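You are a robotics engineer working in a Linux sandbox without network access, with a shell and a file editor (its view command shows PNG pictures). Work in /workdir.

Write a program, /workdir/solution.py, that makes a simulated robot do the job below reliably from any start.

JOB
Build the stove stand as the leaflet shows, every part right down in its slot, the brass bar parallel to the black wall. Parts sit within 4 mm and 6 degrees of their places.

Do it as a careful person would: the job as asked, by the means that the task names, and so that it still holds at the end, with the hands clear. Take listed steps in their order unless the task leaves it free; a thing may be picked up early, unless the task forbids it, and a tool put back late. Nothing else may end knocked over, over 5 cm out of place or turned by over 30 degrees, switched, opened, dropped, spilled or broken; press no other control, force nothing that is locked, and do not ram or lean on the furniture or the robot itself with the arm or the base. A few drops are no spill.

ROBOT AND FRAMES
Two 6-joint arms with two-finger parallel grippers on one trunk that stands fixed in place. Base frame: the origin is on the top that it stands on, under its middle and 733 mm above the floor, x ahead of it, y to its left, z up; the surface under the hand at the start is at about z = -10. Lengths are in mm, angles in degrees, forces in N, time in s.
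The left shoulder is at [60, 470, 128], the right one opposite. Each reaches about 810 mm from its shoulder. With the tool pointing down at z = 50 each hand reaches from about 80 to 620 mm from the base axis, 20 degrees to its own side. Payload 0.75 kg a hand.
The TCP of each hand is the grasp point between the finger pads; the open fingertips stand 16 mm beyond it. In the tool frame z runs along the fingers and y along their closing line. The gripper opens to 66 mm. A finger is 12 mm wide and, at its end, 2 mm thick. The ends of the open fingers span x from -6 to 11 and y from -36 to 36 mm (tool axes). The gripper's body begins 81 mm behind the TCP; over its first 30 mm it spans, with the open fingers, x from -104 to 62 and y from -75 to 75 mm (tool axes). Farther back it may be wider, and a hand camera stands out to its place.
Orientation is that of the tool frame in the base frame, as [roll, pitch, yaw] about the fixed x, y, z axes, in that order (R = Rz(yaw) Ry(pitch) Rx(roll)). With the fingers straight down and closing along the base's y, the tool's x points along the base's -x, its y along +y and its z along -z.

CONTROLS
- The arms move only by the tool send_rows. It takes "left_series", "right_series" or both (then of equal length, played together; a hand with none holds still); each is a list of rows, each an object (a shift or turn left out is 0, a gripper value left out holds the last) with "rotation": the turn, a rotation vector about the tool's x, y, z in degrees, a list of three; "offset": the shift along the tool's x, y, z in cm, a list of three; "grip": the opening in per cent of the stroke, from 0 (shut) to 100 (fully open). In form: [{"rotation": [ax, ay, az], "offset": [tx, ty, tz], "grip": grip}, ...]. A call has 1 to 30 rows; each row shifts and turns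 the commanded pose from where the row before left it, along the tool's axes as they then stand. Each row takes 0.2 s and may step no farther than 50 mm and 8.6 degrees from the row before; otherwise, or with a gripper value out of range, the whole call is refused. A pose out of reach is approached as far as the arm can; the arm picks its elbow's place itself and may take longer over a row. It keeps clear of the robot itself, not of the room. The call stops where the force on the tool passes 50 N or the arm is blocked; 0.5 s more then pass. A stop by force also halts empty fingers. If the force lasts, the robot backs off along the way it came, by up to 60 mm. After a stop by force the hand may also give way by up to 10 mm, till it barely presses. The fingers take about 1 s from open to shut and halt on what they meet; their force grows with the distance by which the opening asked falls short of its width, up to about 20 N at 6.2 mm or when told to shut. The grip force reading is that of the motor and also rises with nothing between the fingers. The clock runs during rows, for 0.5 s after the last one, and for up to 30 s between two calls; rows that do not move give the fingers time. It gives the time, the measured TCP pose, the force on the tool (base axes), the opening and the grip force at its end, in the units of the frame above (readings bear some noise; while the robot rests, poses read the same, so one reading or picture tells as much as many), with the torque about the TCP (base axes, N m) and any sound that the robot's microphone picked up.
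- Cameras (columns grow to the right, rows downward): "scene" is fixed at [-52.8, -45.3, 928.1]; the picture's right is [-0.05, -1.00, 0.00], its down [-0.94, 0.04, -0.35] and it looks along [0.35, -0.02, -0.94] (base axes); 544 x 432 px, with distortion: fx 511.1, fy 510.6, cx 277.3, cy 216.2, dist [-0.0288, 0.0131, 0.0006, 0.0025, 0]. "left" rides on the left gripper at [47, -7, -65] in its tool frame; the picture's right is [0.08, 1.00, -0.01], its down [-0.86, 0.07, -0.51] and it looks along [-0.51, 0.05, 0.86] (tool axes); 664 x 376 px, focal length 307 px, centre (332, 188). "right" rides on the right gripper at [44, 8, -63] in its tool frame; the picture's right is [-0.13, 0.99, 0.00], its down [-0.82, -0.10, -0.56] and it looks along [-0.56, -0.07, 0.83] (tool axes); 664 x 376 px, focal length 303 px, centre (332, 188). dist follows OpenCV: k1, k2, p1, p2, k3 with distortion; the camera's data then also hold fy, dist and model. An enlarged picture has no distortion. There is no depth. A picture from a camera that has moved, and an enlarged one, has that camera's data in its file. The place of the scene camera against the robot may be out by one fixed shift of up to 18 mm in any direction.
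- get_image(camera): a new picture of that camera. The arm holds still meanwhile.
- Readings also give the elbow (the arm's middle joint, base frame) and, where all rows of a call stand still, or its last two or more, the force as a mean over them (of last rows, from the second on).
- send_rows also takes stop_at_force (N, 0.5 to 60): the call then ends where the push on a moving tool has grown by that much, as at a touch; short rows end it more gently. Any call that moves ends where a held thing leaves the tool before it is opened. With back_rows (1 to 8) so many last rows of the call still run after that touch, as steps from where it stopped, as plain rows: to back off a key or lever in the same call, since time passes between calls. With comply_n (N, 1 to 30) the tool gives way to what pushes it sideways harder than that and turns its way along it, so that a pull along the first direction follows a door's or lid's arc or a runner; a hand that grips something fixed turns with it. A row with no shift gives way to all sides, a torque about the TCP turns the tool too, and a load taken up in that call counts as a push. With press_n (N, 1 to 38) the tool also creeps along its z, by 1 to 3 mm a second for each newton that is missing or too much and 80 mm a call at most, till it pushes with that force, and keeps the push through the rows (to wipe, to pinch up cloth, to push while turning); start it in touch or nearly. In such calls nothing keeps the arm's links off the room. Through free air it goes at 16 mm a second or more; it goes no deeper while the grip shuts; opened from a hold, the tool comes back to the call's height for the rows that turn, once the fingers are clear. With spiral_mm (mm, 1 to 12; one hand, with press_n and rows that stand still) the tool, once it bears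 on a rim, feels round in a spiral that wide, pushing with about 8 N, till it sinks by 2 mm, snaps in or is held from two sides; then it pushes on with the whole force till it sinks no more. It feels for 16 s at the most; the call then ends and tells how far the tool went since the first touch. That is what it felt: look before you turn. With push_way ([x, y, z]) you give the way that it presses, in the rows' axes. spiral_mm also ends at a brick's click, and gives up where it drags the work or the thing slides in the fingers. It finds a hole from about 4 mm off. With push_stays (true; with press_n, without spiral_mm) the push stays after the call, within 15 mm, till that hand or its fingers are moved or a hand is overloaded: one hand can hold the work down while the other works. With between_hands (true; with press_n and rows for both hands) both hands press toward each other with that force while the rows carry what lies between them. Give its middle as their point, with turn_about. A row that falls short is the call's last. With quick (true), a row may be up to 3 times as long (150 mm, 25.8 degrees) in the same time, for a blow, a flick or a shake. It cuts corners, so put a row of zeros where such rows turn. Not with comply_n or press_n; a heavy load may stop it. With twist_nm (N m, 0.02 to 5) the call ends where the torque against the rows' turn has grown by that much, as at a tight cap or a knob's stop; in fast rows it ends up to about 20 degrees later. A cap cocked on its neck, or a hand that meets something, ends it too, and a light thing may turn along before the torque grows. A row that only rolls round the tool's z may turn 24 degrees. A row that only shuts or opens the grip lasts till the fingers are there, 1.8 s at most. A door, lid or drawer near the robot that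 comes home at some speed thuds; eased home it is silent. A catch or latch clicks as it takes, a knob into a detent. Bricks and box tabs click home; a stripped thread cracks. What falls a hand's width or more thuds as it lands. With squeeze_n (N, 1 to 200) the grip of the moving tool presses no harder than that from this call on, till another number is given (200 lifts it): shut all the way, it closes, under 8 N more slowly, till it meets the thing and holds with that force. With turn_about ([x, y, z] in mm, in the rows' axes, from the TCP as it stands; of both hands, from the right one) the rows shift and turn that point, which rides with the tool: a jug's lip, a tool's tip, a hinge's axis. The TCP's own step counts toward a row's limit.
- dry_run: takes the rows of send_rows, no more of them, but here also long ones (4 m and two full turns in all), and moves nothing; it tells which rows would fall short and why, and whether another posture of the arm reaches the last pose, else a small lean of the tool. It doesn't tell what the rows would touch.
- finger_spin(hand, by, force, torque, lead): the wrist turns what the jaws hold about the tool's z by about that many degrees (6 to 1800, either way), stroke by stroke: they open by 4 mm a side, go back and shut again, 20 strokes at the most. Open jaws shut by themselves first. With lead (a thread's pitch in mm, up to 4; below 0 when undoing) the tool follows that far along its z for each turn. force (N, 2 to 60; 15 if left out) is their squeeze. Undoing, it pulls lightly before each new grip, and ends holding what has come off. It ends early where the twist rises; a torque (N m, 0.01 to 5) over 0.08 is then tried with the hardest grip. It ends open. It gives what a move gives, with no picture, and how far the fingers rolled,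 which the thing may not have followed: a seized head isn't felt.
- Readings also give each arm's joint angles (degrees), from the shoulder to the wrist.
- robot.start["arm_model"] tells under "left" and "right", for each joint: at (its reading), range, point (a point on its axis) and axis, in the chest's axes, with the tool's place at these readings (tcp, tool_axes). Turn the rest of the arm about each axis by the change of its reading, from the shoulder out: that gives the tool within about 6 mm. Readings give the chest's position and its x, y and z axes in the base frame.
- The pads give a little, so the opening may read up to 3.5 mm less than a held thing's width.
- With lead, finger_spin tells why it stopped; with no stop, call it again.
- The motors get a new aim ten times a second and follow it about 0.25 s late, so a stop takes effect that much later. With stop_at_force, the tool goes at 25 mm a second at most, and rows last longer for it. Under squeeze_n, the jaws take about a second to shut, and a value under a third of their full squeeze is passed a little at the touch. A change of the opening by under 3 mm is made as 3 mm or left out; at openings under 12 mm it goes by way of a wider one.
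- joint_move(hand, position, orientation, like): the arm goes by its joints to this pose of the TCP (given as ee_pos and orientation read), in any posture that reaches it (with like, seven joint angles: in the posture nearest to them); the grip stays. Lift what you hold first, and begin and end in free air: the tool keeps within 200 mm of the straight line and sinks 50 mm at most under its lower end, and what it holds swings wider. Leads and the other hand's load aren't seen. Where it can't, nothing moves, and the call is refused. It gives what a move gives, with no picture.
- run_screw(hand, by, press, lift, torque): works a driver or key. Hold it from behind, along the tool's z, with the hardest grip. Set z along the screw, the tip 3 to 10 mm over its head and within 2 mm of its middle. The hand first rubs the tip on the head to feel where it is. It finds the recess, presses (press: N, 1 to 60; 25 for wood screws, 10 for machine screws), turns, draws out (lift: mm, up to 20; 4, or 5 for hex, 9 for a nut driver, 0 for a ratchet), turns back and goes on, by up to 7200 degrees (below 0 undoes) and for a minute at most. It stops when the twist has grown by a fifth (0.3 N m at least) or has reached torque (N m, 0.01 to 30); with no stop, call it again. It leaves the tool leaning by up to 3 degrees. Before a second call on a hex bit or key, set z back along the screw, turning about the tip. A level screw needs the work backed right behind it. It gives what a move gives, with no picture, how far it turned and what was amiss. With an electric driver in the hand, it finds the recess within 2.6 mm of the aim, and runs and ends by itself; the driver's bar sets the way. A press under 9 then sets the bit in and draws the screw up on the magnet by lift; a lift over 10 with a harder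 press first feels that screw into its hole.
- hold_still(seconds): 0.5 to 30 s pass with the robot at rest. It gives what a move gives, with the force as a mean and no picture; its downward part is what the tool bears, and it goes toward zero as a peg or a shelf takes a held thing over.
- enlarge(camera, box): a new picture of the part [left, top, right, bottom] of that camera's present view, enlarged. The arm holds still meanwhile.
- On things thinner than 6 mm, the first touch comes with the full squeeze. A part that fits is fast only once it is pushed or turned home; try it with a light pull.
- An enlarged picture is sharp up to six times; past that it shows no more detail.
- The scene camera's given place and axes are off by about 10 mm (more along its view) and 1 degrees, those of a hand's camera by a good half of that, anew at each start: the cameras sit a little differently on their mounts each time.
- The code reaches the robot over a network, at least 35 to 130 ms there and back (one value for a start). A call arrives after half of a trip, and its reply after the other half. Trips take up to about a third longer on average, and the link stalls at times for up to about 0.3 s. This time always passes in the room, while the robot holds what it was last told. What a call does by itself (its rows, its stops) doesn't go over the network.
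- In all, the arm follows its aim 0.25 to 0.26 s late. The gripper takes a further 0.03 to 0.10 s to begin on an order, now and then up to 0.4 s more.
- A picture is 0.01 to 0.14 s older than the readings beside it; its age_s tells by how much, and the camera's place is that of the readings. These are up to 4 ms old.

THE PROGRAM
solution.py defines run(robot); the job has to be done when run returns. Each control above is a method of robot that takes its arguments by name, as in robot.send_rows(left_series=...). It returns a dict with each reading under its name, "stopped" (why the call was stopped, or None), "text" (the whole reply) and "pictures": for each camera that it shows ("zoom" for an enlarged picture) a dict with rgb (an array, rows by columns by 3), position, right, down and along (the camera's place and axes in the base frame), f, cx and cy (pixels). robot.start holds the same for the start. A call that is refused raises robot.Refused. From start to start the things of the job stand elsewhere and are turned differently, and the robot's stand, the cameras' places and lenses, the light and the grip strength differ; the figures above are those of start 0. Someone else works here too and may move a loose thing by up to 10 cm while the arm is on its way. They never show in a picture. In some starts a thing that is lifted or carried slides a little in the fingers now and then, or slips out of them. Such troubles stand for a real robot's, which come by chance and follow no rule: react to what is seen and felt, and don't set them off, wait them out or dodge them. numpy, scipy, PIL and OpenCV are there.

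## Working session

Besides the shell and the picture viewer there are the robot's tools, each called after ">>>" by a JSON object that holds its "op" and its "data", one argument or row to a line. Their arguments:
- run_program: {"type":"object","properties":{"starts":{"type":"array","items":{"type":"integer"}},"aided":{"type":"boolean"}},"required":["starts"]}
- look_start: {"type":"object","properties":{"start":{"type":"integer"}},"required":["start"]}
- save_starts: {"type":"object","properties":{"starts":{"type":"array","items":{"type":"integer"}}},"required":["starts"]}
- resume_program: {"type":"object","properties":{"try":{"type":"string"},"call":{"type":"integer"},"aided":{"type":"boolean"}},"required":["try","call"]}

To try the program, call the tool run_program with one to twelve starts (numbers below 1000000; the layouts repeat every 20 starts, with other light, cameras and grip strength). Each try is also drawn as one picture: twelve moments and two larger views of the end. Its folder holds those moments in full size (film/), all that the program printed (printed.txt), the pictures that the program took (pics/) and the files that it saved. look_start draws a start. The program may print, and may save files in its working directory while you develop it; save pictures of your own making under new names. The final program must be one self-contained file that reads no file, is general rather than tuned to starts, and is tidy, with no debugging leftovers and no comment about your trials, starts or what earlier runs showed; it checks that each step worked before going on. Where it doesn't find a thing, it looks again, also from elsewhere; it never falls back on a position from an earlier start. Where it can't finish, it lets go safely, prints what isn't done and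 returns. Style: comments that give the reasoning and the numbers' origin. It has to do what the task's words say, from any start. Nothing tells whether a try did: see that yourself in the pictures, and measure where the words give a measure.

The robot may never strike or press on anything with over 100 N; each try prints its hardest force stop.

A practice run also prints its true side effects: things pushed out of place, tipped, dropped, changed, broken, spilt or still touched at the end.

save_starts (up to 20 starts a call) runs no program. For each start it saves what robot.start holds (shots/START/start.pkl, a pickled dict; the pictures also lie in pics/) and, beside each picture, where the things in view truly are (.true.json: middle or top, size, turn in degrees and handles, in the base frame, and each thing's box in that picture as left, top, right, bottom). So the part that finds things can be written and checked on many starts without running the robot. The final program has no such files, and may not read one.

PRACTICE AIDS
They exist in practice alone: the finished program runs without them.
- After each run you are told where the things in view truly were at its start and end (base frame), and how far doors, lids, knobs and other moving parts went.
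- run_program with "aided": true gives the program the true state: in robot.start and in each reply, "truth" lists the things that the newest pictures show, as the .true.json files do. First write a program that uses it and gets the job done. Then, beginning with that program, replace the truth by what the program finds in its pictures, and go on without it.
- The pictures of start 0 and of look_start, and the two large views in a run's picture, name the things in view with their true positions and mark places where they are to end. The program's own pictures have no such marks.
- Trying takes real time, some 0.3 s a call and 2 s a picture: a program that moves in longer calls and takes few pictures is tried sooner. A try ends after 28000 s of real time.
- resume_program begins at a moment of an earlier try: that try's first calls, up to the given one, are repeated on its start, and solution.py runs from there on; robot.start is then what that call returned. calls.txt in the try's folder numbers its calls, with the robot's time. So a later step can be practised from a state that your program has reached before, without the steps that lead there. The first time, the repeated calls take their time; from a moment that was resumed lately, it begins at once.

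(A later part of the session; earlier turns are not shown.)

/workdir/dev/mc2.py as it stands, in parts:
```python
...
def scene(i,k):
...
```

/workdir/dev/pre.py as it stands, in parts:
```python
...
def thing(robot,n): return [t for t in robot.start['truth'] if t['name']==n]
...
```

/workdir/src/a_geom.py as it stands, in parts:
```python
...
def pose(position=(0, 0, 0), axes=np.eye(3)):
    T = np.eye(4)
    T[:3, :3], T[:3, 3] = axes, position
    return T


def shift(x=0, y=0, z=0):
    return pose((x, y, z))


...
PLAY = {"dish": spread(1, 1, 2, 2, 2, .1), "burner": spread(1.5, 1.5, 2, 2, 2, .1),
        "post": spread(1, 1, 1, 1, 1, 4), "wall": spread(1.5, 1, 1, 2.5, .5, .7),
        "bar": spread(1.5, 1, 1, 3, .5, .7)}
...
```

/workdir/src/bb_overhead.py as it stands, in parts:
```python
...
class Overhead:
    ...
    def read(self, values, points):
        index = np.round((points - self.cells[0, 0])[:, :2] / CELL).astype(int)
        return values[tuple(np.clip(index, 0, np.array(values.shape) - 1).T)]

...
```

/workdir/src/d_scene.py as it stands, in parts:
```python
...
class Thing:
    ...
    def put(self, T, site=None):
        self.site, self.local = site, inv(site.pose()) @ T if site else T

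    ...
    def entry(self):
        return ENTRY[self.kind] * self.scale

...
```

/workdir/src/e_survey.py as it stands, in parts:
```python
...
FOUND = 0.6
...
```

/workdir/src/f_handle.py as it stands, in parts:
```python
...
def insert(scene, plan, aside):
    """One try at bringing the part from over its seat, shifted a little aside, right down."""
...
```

```bash
cd /workdir && cat src/h_rescue.py src/z_job.py dev/h0.py mk.sh dev/x31.py dev/x32.py dev/port.py
```

```text
# ---------------------------------------------------------------- when something goes wrong

def free_spots(scene, part):
    """Places on the bare table (foot's frame), those first that both arms reach best."""
    obstacles = scene.obstacles(part)
    spots = [shift(x, y, scene.table) for x in range(170, 451, 40) for y in range(-400, 401, 40)]
    spots.sort(key=lambda spot: max(norm(spot[:3, 3] - arm.shoulder) for arm in scene.arms))
    return (inv(scene.foot.pose()) @ spot for spot in spots
            if distance(part.shape.at(spot), obstacles) >= 30)


def set_aside(scene, part):
    """Stands a part on the table: to let go of it, to right it, or to pass it to the other hand."""
    plans = (make_plan(scene, [part], spot, turns(12)) for spot in free_spots(scene, part))
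    plan = min(islice(filter(None, plans), 5), key=lambda plan: plan.cost, default=None)
    if not plan:
        raise Trouble(f"no hand gets at the {part.name}")
    arm, spot = plan.arm, scene.foot.pose() @ plan.seat
    note("ASIDE", part.name, spot[:3, 3])
    pick(scene, plan)
    scene.travel(arm, arm.within_reach(shift(z=45) @ spot @ inv(part.local), 1))
    measure_held(scene, arm, part, [scene.look(arm, [part], 30)])
    for _ in range(2):      # the second approach makes up for the first one's error
        arm.reach(shift(z=12) @ spot @ inv(part.local))
    lower(arm, shift(z=-1) @ spot @ inv(part.local), 13)
    note("stood", d6(inv(spot) @ part.pose()), arm.force())
    release(scene, arm, part)
    part.put(shift(*(part.pose() - spot)[:2, 3]) @ spot)


def recover(scene, thing):
    """Finds a lost thing again. A part may have slipped into its seat or back into its holder."""
    for site, slot in reversed(thing.slots.items()):
        if norm((site.pose() @ slot - thing.pose())[:2, 3]) < 60:
            views = look_round(scene, site)
            guesses = [shift(z=z) @ site.pose() @ slot for z in range(0, int(thing.entry()), 8)]
            fit = max((scene.fit(thing, 2 * PLAY[thing.kind], views, T) for T in guesses),
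                      key=lambda fit: fit.merit)
            if fit.support > 0.55:
                thing.put(fit.pose, site)
                scene.lost.remove(thing)
                return
    if thing.flat:
        raise Trouble(f"the {thing.name} is in no slot, and lying flat it can't be picked up")
    search(scene, thing)


def step_back(scene):
    """Gets both hands into free air after a step that failed."""
    for arm in scene.arms:
        with suppress(Trouble):
            for part in scene.on(arm):
                arm.open_to(0)
                if not holds(arm, part):
                    scene.lose(part)
                    arm.open_to(part.width() + 13)
                    arm.lift(42)        # it may still stand between the fingers
            if not scene.on(arm):
                arm.open_to(max(arm.gap() + 8, 15))
            scene.rise(arm)
            if not scene.on(arm):
                arm.open_to(STROKE)


def persist(scene, step, *arguments):
    """Repeats a step till it works. Whatever has gone missing is searched for first."""
    for remaining in reversed(range(6)):
        try:
            while scene.lost:
                recover(scene, scene.lost[-1])
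            return step(scene, *arguments)
        except Trouble as trouble:
            note("TROUBLE", trouble)
            step_back(scene)
            if not remaining:
                raise trouble


# ---------------------------------------------------------------- the job

def leaflet_steps(scene):
    """The leaflet's steps, as a part's name and its seat in the foot's frame.

    Among like parts the far seats come first, so that no hand has to reach over a finished one.
    The black wall goes on the side that faces the robot, and the brass bar runs parallel to it.
    """
    s, foot, sides = scene.scale, scene.foot.pose(), turns(4)

    def far_first(seats, arm):
        return sorted(seats, key=lambda seat: -norm((foot @ seat)[:3, 3] - arm.shoulder))

    posts = [R @ shift(SOCKET_OFFSET * s, SOCKET_OFFSET * s, SOCKET_FLOOR * s) for R in sides]
    front, *rest = sorted(sides, key=lambda R: (foot @ R)[0, 1])
    wall = shift(0, SOCKET_OFFSET * s, FOOT_TOP * s)
    bar = front @ shift(z=(FOOT_TOP + WALL_HEIGHT - NOTCH_DEPTH) * s)
    seats = [shift(z=RECESS_FLOOR * s), shift(z=(RECESS_FLOOR + DISH_FLOOR) * s),
             *far_first(posts, scene.arms[0]), *far_first([R @ wall for R in rest], scene.arms[1]),
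             front @ wall, bar, bar @ sides[1]]
    return list(zip(ORDER, seats))


def survey(scene):
    for arm in scene.arms:
        arm.reset_aim()
        arm.open_to(STROKE)
    persist(scene, calibrate)
    views = persist(scene, overview, ROUNDS[0])

    def find(name):
        thing = Thing(name, scene.scale, scene.foot.pose())
        scene.things.append(thing)
        scene.lost.append(thing)
        with suppress(Trouble):     # it stays lost then, and the next step searches on
            search(scene, thing, views)
        return thing

    holders = [find("plate holder"), find("post holder")]
    find_leaflet(scene, views)
    for holder in holders:
        persist(scene, stock, holder)
    find("burner")
    find("dish")


def settle_foot(scene):
    """The foot is moved for good once the dish and the burner are no longer in its way."""
    (name, seat), *later = leaflet_steps(scene)[len(scene.built):]
    if name == "post":
        bring_foot_in_reach(scene, [(name, seat), *later])
    elif not make_plan(scene, scene.supply(name), seat):
        bring_foot_in_reach(scene, [(name, seat)])
    scene.steps = leaflet_steps(scene)


def add_part(scene, name, seat):
    part = scene.supply(name)[0]
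    if part.site in scene.arms or not seated(scene, part, seat, part.pose()):
        plan = make_plan(scene, scene.supply(name), seat)
        if not part.flat and (not plan or part.lies()):
            set_aside(scene, part)
            plan = make_plan(scene, [part], seat)
        if not plan:
            raise Trouble(f"no arm can bring the {name} to its place")
        part = plan.part
        pick(scene, plan)
        place(scene, plan)
        if not seated(scene, part, seat, part.pose()):
            raise Trouble(f"the {name} isn't right down in its place")
    part.put(part.pose(), scene.foot)
    scene.built[part] = seat


def inspect(scene):
    """Looks the whole stand over, as a later step may have disturbed an earlier part."""
    views, faults = look_round(scene, scene.foot), []
    for part, seat in scene.built.items():
        fit = scene.fit(part, PLAY[part.kind] / 2, views)
        if fit.count > 50 and not (fit.support > 0.4 and seated(scene, part, seat, fit.pose)):
            faults.append(part.name)
    return faults


def build(scene):
    while len(scene.built) < len(ORDER):
        checkpoint(scene)
        if len(scene.built) <= ORDER.index("post"):     # the sockets are still free to pull by
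            persist(scene, settle_foot)
        persist(scene, add_part, *scene.steps[len(scene.built)])
    faults = persist(scene, inspect)
    if faults:
        raise Trouble("no longer in place: " + ", ".join(faults))


def run(robot):
    scene = Scene(robot)
    try:
        survey(scene)
        build(scene)
        print("The stand is built.")
    except Trouble as trouble:
        print(f"Not done: {trouble}.")
        print("Parts still to be fitted:", ", ".join(ORDER[len(scene.built):]) or "none")
    for arm in scene.arms:
        with suppress(Trouble):
            for part in scene.on(arm):
                set_aside(scene, part)
    for arm in scene.arms:
        with suppress(Trouble):
            scene.park(arm)


# ---- dev harness
import pickle, time, os
np.set_printoptions(precision=2,suppress=True,linewidth=220)
NAMES={'cast foot':'foot','priming dish':'dish','purple burner':'burner','grooved post':'post','vented wall':'red wall','port wall':'black wall','brass cross bar':'brass bar','steel cross bar':'steel bar','post holder':'post holder','plate holder':'plate holder','leaflet':'leaflet'}
def tpose(t): return shift(t['centre'][0],t['centre'][1],t['foot_top_z'][0])@turn(Z,t['yaw']*DEG)
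CALLS=[0];TIME=[0]
def note(*a):
    with open('log.txt','a') as f: print(f'[{CALLS[0]}]',*[round(float(x),2) if isinstance(x,(float,np.floating)) else x for x in a],file=f)
def d6(T): return untwist(T)/spread(*[1]*6)
BEST={}
def show(tag,fit):
    note('   ',tag,d6(inv(fit.guess)@fit.pose),'sup',fit.support,fit.count)
    if BEST.get((CALLS[0],tag),-1)>fit.support: return
    BEST[CALLS[0],tag]=fit.support
    os.makedirs('ov',exist_ok=True)
    pl=fit.shape.at(fit.pose)
    for i,v in enumerate(fit.views):
        im=v.rgb.copy();ok=v.shows(pl.points,pl.solids+fit.cover)
        for u in v.project(pl.points[ok]).round().astype(int): im[u[1],u[0]]=(0,255,0)
        cv2.putText(im,f'{CALLS[0]} {tag} {fit.support:.2f}',(3,14),0,.5,(0,0,255),1)
        cv2.imwrite(f'ov/{CALLS[0]:04d}_{tag.replace(" ","_")}{i}.jpg',im[...,::-1],[cv2.IMWRITE_JPEG_QUALITY,90,cv2.IMWRITE_JPEG_SAMPLING_FACTOR,cv2.IMWRITE_JPEG_SAMPLING_FACTOR_444])
class Wrap:
    def __init__(s,r): s._r=r;s.start=r.start;s.Refused=r.Refused
    def __getattr__(s,n):
        def f(**k):
            CALLS[0]+=1;r=getattr(s._r,n)(**k);TIME[0]=r.get('t',TIME[0])
            extra=[l for l in r['text'].split('\n') if any(w in l for w in('short','sound','heard','thud','click'))]
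            if r.get('stopped') or extra: note('REPLY',r.get('t'),r.get('stopped'),extra)
            if r.get('truth'): TRUTH[:]=r['truth']
            return r
        return f
TRUTH=[]
def flat(sc):
    A={a:a.side for a in sc.arms}
    ref=lambda x:None if x is None else A[x] if x in A else sc.things.index(x)
    return dict(calls=CALLS[0],rd={k:v for k,v in sc.arms[0].readings.items() if k!='pictures'},arms=[{k:getattr(a,k) for k in('calibration','aim','lead','mount')} for a in sc.arms],
      things=[(t.name,t.scale,t.local,ref(t.site)) for t in sc.things],grips=[t.grip for t in sc.things],fx=[(f.points,f.directions,f.solids) for f in sc.fixtures[len(ROBOT_STANDS):]],scale=sc.scale,table=sc.table,
      lost=[ref(t) for t in sc.lost],built=[(ref(t),s) for t,s in sc.built.items()],steps=getattr(sc,'steps',None),truth=list(TRUTH))
def checkpoint(sc):
    note('CHECKPOINT',len(sc.built),TIME[0]);pickle.dump(flat(sc),open(f'ck{CALLS[0]}.pkl','wb'))
def unflat(w,d):
    sc=Scene(w);CALLS[0]=d['calls']
    sc.arms[0].readings.update(d['rd'])
    for a,s in zip(sc.arms,d['arms']): a.__dict__.update(s)
    sc.things=[Thing(n,s,l) for n,s,l,_ in d['things']]
    for t,(*_,r) in zip(sc.things,d['things']): t.site=None if r is None else sc.things[r] if isinstance(r,int) else sc.arms[r=='right']
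    for t,g in zip(sc.things,d.get('grips',[])): t.grip=g
    sc.fixtures+=[Shape(*f) for f in d['fx']];sc.scale,sc.table=d['scale'],d['table'];sc.foot=sc.things[0]
    sc.lost=[sc.things[i] for i in d['lost']];sc.built={sc.things[i]:s for i,s in d['built']};sc.steps=d['steps']
    return sc
def restore(robot,path):
    w=Wrap(robot);w.start=dict(pickle.load(open(os.path.dirname(path)+'/start.pkl','rb')));pickle.dump(w.start,open('start.pkl','wb'))
    return unflat(w,pickle.load(open(path,'rb')))
def vflat(v): return dict(rgb=v.rgb,f=v.f,cx=v.centre[0]+.5,cy=v.centre[1]+.5),v.camera,v.fingers
class Quit(BaseException): pass
_run=run
def run(robot):
    pickle.dump(robot.start,open('start.pkl','wb'))
    with suppress(Quit): _run(Wrap(robot))
#!/bin/sh
# ./mk.sh [harness files...]
cd /workdir && cat src/*.py "$@" > solution.py && python3 -m py_compile solution.py && wc -l solution.py


# deliberate test drops of plates: where do they land?
RND=np.random.default_rng(int(time.time()*1e6)%2**31)
ARMED=[None]
_send=Arm.send
def send(self,rows):
    if ARMED[0] and ARMED[0][0] is self and 'offset' in rows[0]:
        n=ARMED[0][1]
        if n<len(rows):
            n=max(n,0);rows=[dict(r) for r in rows[:n+3]];rows[n]['grip']=9.;ARMED[0]=None
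            r=dict(_send(self,rows));r['stopped']='test drop';note('TESTDROP',self.pose()[:3,3]);return r
        ARMED[0][1]-=len(rows)
    return _send(self,rows)
Arm.send=send
_rise=Scene.rise
WANT=[0]
def rise(sc,arm):
    if WANT[0] and sc.on(arm): ARMED[0]=[arm,int(RND.integers(3,17))];WANT[0]=0
    _rise(sc,arm)
Scene.rise=rise
def build(sc):
    sc.steps=leaflet_steps(sc);checkpoint(sc)
    k=RND.integers(6);done=0
    for i,(name,seat) in enumerate(sc.steps[6:]):
        arm=sc.arms[1];holder=sc.things[1]
        spot=inv(sc.foot.pose())@shift(250,-100,sc.table+100)@pose(axes=(sc.foot.pose()@seat)[:3,:3])
        plan=make_plan(sc,sc.supply(name),seat) or make_plan(sc,sc.supply(name),spot)
        WANT[0]=i>=k;arm,part=plan.arm,plan.part
        try:
            pick(sc,plan)
            if i>=k:
                sc.travel(arm,arm.within_reach(shift(z=part.entry()+32)@sc.foot.pose()@plan.seat@inv(part.local),1))
            else: sc.travel(arm,arm.folded(-75,10,300))
            arm.open_to(STROKE);sc.things.remove(part)
        except Trouble as t:
            note('TROUBLE',t,name);step_back(sc)
            if 'test' not in str(t): raise Quit
            checkpoint(sc)
            vs=list(circle_round(sc,part,(0,-40,40)))
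            pickle.dump(([vflat(v) for v in vs],list(TRUTH)),open(f'drop{CALLS[0]}.pkl','wb'))
            cv2.imwrite(f'drop{CALLS[0]}.png',sc.look(sc.nearest_arm(part.middle()),[holder],45).rgb[...,::-1])
            sc.things.remove(part);sc.lost.clear();done+=1
            if done==2: break
    raise Quit


def run(robot):
    sc=restore(robot,'/workdir/runs/028_start96/ck314.pkl')
    try: build(sc);print('built')
    except Trouble as t: print(t)
from off import *
d='/workdir/runs/027_start70';sc=load(cks(d)[1]);vs,tr=pickle.load(open(sorted(glob.glob(d+'/drop*.pkl'))[0],'rb'));vs=[View(*v) for v in vs]
t=sc.lost[0];print(t.name,[x for x in tr if x['name']=='port wall'] if tr and 'name' in tr[0] else tr[:1])
oh=Overhead(vs,t.middle()[:2],(260,260),[p for s in sc.obstacles() for p in s.grown(7).solids])
for g in rests(sc,t):
    for s,T in oh.find(t.shape,g):
        t.put(T);f=sc.fit(t,sc.doubt(t,8,3),vs[:1]);t.put(f.pose);print(round(s,2),t.middle(),round(t.tilt()),round(f.support,2))
```

```bash
cd /workdir && mkdir -p old/src_handover && cp src/* old/src_handover/ && cp old/src030/* src/ && grep -n -A60 "TROUBLE" runs/026_start89/log.txt | cut -c1-170 | head -90; cat sumr.sh drops.sh; cat runs/026_start89/printed.txt
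```

```text
553:[399] TROUBLE stopped in row 7 (right hand): the held thing left the tool
554-[406] route right 0 22 30
555-[408]     plate holder [ 3.44 -1.04 -1.13  0.25  0.41  0.04] sup 0.98 317
556-[408] route right 0 22 30
557-[410]     plate holder [ 3.44 -1.55  0.19  0.11  0.8   0.04] sup 0.98 294
558-[410] route right 0 22 30
559-[412]     plate holder [ 3.53 -0.17 -1.16  0.22  0.5  -0.01] sup 0.98 310
560-[412]     brass bar [  1.31   3.43 -12.54   8.42  -0.01   0.12] sup 0.98 307
561-[412]     brass bar [-1.32  0.9  -0.86  5.8  -0.23 -0.02] sup 0.55 446
562-[412] seated? brass bar [-159.67  -35.55  -77.16] [  2.91  -2.72 -86.54]
563:[412] TROUBLE no arm can bring the brass bar to its place
564-[416] seated? brass bar [-159.67  -35.55  -77.16] [  2.91  -2.72 -86.54]
565:[416] TROUBLE no arm can bring the brass bar to its place
566-[420] seated? brass bar [-159.67  -35.55  -77.16] [  2.91  -2.72 -86.54]
567:[420] TROUBLE no arm can bring the brass bar to its place
568-[424] seated? brass bar [-159.67  -35.55  -77.16] [  2.91  -2.72 -86.54]
569:[424] TROUBLE no arm can bring the brass bar to its place
570-[428] seated? brass bar [-159.67  -35.55  -77.16] [  2.91  -2.72 -86.54]
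571:[428] TROUBLE no arm can bring the brass bar to its place
572-[432] route left 0 22 30
573-[433] route right 0 22 30
#!/bin/sh
# ./sumr.sh 021
for d in runs/$1_start*; do echo "== $d $(tail -1 $d/printed.txt) | entries $(grep -c 'ENTRY' $d/log.txt) fails $(grep 'ENTRY' $d/log.txt | grep False | awk '{printf "%s%s ",$3,$1}')"; grep -E "TROUBLE|REPLY|DRAG|DROPPED" $d/log.txt | cut -c1-170; done
#!/bin/sh
for d in runs/$1_start*; do echo == $d; awk '/TESTDROP/{p=1} p' $d/log.txt | grep -E "TESTDROP|candidate|ASIDE|TROUBLE|REPLY.*[a-z] \[|CHECK" | grep -v "test drop" | grep -v thud| awk '/candidate/{n++;last=$0;next} n{print n" x "last;n=0} /TROUBLE/{t=$0;sub(/^[^ ]* /,"",t);if(t==u)next;u=t} 1' | cut -c1-110; done
Not done: no arm can bring the brass bar to its place.
Parts still to be fitted: brass bar, steel bar
```

```bash
cd /workdir && grep -l "TROUBLE" runs/02[5-9]_start*/log.txt runs/030_start*/log.txt | while read f; do echo $f; grep TROUBLE $f | cut -c1-120 | head -3; done
```

```text
runs/025_start64/log.txt
[121] TROUBLE test drop
[189] TROUBLE test drop
[263] TROUBLE test drop
runs/025_start65/log.txt
[118] TROUBLE test drop
[137] TROUBLE the burner isn't where it should be
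[147] TROUBLE the foot isn't where it should be
runs/025_start66/log.txt
[118] TROUBLE test drop
[214] TROUBLE the burner isn't to be found
[300] TROUBLE the burner isn't to be found
runs/025_start69/log.txt
[118] TROUBLE test drop
[182] TROUBLE test drop
[256] TROUBLE test drop
runs/025_start70/log.txt
[92] TROUBLE stopped in row 5 (left hand): the held thing left the tool
[116] TROUBLE test drop
[199] TROUBLE test drop
runs/025_start74/log.txt
[94] TROUBLE test drop
[169] TROUBLE test drop
[182] TROUBLE no hand gets at the post
runs/026_start82/log.txt
[403] TROUBLE stopped in row 7 (right hand): the held thing left the tool
runs/026_start83/log.txt
[366] TROUBLE the red wall isn't right down in its place
runs/026_start89/log.txt
[399] TROUBLE stopped in row 7 (right hand): the held thing left the tool
[412] TROUBLE no arm can bring the brass bar to its place
[416] TROUBLE no arm can bring the brass bar to its place
runs/027_start60/log.txt
[120] TROUBLE test drop red wall
[147] TROUBLE test drop black wall
runs/027_start62/log.txt
[106] TROUBLE the fingers missed the red wall red wall
runs/027_start63/log.txt
[166] TROUBLE test drop steel bar
runs/027_start64/log.txt
[152] TROUBLE test drop brass bar
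[179] TROUBLE test drop steel bar
runs/027_start65/log.txt
[121] TROUBLE test drop red wall
[146] TROUBLE stopped in row 7 (right hand): the force on the tool passed its limit at 54 N (the readings are from after
runs/027_start66/log.txt
[107] TROUBLE test drop red wall
[133] TROUBLE test drop red wall
runs/027_start67/log.txt
[123] TROUBLE test drop red wall
[150] TROUBLE test drop black wall
runs/027_start69/log.txt
[123] TROUBLE test drop red wall
[147] TROUBLE the fingers don't get round the black wall black wall
runs/027_start70/log.txt
[135] TROUBLE test drop black wall
[163] TROUBLE test drop brass bar
runs/027_start72/log.txt
[125] TROUBLE test drop red wall
[152] TROUBLE test drop black wall
runs/027_start78/log.txt
[110] TROUBLE test drop red wall
[137] TROUBLE test drop red wall
runs/027_start79/log.txt
[107] TROUBLE test drop red wall
[131] TROUBLE the fingers don't get round the red wall red wall
runs/028_start93/log.txt
[137] TROUBLE the burner isn't where it should be
runs/028_start95/log.txt
[277] TROUBLE the fingers missed the red wall
[292] TROUBLE the fingers missed the red wall
[307] TROUBLE the fingers missed the red wall
runs/028_start96/log.txt
[314] TROUBLE no arm can bring the red wall to its place
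[318] TROUBLE no arm can bring the red wall to its place
[322] TROUBLE no arm can bring the red wall to its place
runs/030_start100/log.txt
[87] TROUBLE the dish isn't where it should be
runs/030_start107/log.txt
[429] TROUBLE the brass bar isn't right down in its place
```

```bash
cd /workdir && grep -A22 "TROUBLE" runs/026_start82/log.txt | cut -c1-170; grep -B12 -A30 "TROUBLE" runs/030_start107/log.txt | cut -c1-170; cat dev/off.py
```

```text
[403] TROUBLE stopped in row 7 (right hand): the held thing left the tool
[410] route right 0 22 30
[412]     plate holder [ 1.07 -0.39 -0.18  0.45  0.44  0.26] sup 0.88 275
[412] route right 0 22 30
[414]     plate holder [ 1.11 -0.66  0.97  0.02  0.12  0.18] sup 0.99 291
[414] route right 0 22 30
[416]     plate holder [ 1.78 -0.55  0.82  0.09  0.17  0.26] sup 0.99 315
[416]     brass bar [ 2.37  0.62  0.62  2.4  -0.26 -0.24] sup 0.75 382
[416]     brass bar [ 1.44 -0.9   0.88 10.73  0.03 -0.  ] sup 0.74 600
[416] seated? brass bar [-134.51   52.53  -70.08] [  1.85  -1.8  -84.01]
[416] PLAN brass bar right 0.23 -0.0
[417] route right 0 19.57 30
[418] watch 1.94 1.94
[420]     plate holder [ 1.06  0.26  0.06 -0.07  0.    0.2 ] sup 0.94 165
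[421]     brass bar [-1.39 -0.12 -0.25 -0.65  0.15  0.04] sup 0.99 172
[424] at [-0.83 -0.82 -0.08  0.32 -0.3  -0.31]
[425] shut [-0.56 -0.59  0.25  0.2  -0.13 -0.1 ] 1.9 2.54
[426] route right 150 22 30
[427] watch 1.94 1.94
[428]     foot [ 0.17  0.44 -0.29  0.23 -0.24  0.11] sup 0.76 309
[429]     foot [ 0.03 -1.17 -0.44 -0.22  0.07 -0.32] sup 0.87 437
[429]     brass bar [  1.45   0.39 -10.45   0.6   -0.19   0.38] sup 0.85 270
[429]     brass bar [ 1.43  0.36 -2.49  0.54 -0.18  0.36] sup 0.84 249
[420] down [ -1.34  -0.33 -11.19  -0.38   0.55   0.15] 12.88 1.69 [0.7 1.3 2.2]
[421] centre [-2.86 -0.25  0.27 -0.27  0.64  0.15] [-1.5 -3.5  1.8]
[422] centre [ 0.19 -0.28  0.15 -0.38  0.54  0.15] [-2.7 -6.9  2.3]
[423]     foot [ 0.14 -0.28 -0.13 -0.08 -0.21  0.07] sup 0.75 189
[424]     foot [-1.04 -0.69  2.21 -0.08  0.12 -0.01] sup 0.71 357
[424]     brass bar [-0.15 -0.23  0.08 -0.24 -0.21  0.01] sup 0.97 291
[424]     brass bar [-0.4   0.04 -0.08  0.06 -0.75 -0.  ] sup 0.97 288
[424] home? 0.97 0.97
[428]     foot [ 0.01 -0.04  0.17  0.01  0.18 -0.2 ] sup 0.83 244
[429]     foot [-0.53 -0.9   2.2   0.24 -0.21 -0.03] sup 0.9 448
[429]     brass bar [-4.39 -0.19  0.09 -0.15 -0.09  0.09] sup 0.93 383
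[429] seated? brass bar [-4.41 -0.16  0.09] [-0.15 -0.09  0.09]
[429] TROUBLE the brass bar isn't right down in its place
[433] seated? brass bar [-4.41 -0.16  0.09] [-0.15 -0.09  0.09]
[433] PLAN brass bar right 0.03 -0.0
[434] route right 0 22 30
[435] watch 1.92 1.89
[437]     foot [-0.5  -0.12  0.07  0.11  0.12 -0.02] sup 0.84 301
[438]     brass bar [ 0.08 -0.04  0.02 -0.12  0.17 -0.04] sup 0.89 174
[441] at [ 2.81 -0.11 -0.07 -0.09  0.28  0.05]
[442] shut [ 2.81 -0.11  0.03 -0.09  0.28  0.05] 1.8 2.68
[443] route right 0 18.77 30
[444] watch 1.92 1.89
[445]     foot [ 0.14 -0.02 -0.05 -0.15 -0.12  0.03] sup 0.87 274
[446]     foot [-0.16 -0.58  2.23  0.33 -0.18 -0.06] sup 0.93 463
[446]     brass bar [ 0.42 -0.03 -7.98 -0.28  0.05  0.02] sup 0.93 301
[446]     brass bar [ 0.31 -0.    0.01 -0.28  0.05  0.03] sup 0.93 304
[446]     brass bar [ 0.2   0.02  8.   -0.28  0.04  0.02] sup 0.93 301
[446] grip bar [-3.15  0.14 -0.04  0.28 -0.23 -0.02] [0.93, 0.93, 0.93]
[448]     foot [ 0.38  0.12  0.1  -0.1  -0.11 -0.03] sup 0.87 248
[449]     foot [-0.52 -0.73  2.27  0.37 -0.02 -0.03] sup 0.88 442
[449]     brass bar [ 0.27 -0.08 -7.93 -0.32  0.06  0.01] sup 0.94 307
[449]     brass bar [ 0.2  -0.03  0.06 -0.32  0.06  0.01] sup 0.94 305
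[449]     brass bar [ 0.12  0.03  8.06 -0.32  0.05  0.01] sup 0.94 307
[449] grip bar [-3.37  0.13 -0.08  0.32 -0.18 -0.01] [0.94, 0.94, 0.94]
[449]     red wall [ 0.48  0.04  0.15 -0.1   0.08 -0.01] sup 0.9 179
[449]     red wall [ 0.11 -0.05  0.03  0.36  0.38  0.35] sup 0.66 42
[449] tops wall [array([55.63, -0.31,  0.45]), array([-56.46,  -0.3 ,   0.45])]
[449]     red wall [ 0.57  0.02  0.    0.01  0.1  -0.06] sup 0.92 289
[449]     black wall [ 0.24  0.19 -0.01  0.06  0.57  0.54] sup 0.81 100
[449] tops wall [array([ -0.45, -55.4 ,   0.06]), array([-0.49, 55.23, -0.19])]
[450]   align [-0.92  0.36  0.1 ] 0.25 1.12
[451]   align [-0.77  0.13  0.22] -0.45 1.15
import sys,glob,pickle,os,time,types
sys.path.insert(0,'/workdir');os.chdir('/tmp')
import solution as S
from solution import *
S.note=lambda *a:None;S.show=lambda *a:None
def load(path):
    w=types.SimpleNamespace(start=dict(pickle.load(open(os.path.dirname(path)+'/start.pkl','rb'))),Refused=Exception)
    return unflat(w,pickle.load(open(path,'rb')))
def cks(d): return sorted(glob.glob(d+'/ck*.pkl'),key=lambda p:int(p.split('ck')[-1][:-4]))
import json
def views_of(sc,d,calls,K=None):
    """views for enlarge calls (numbers as in calls.txt)"""
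    en=[int(l.split()[0]) for l in open(d+'/calls.txt') if 'enlarge' in l]
    fs=sorted(glob.glob(d+'/pics/*_zoom.png'),key=lambda p:int(os.path.basename(p).split('_')[0]))
    raw=Scene(types.SimpleNamespace(start=pickle.load(open(d+'/start.pkl','rb'))));out=[]
    for c,f in zip(en,fs):
        if c in calls:
            j=json.load(open(f[:-3]+'json'));j=j.get('camera',j) if isinstance(j.get('camera'),dict) else j
            cam=pose(j['position'],Rotation.from_matrix(np.c_[j['right'],j['down'],j['along']]).as_matrix())
            k=int(np.argmin([abs(j['f']-a.lens.f) for a in raw.arms]));k=k if K is None else K;arm=sc.arms[k]
            T=arm.corrected(arm.inverse(cam@inv(raw.arms[k].mount)))
            j['rgb']=cv2.imread(f)[...,::-1]
            out.append(View(j,T@arm.mount,finger_shape(STROKE,.6).at(inv(arm.mount)).solids))
    return out
```

```bash
cd /workdir && cat dev/ed.py && python3 - <<'E'
import sys;sys.path.insert(0,'dev')
p='src/h_rescue.py';s=open(p).read()
old=s[s.index("            guesses = [shift(z=z)"):s.index("                thing.put(fit.pose, site)")]
new='''            home = site.pose() @ slot
            fits = [scene.fit(thing, 2 * PLAY[thing.kind], views, shift(z=z) @ home)
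                    for z in range(0, int(thing.entry()), 8)]
            # Sunk right into the site, a part's top would fit the edges of its empty slot.
            fit = max(fits, key=lambda fit: ((fit.pose - home)[2, 3] > -3, fit.merit))
            if fit.support > FOUND and (fit.pose - home)[2, 3] > -3:
'''
s=s.replace(old,new);open(p,'w').write(s)
E
./mk.sh dev/h0.py
```

```text
def sub(p,a,b):
    s=open(p).read(); assert s.count(a)==1,(p,a,s.count(a)); open(p,'w').write(s.replace(a,b))
def between(p,a,b,new):
    s=open(p).read(); i=s.index(a); j=s.index(b,i) if b else len(s); open(p,'w').write(s[:i]+new+s[j:])
2033 solution.py
```

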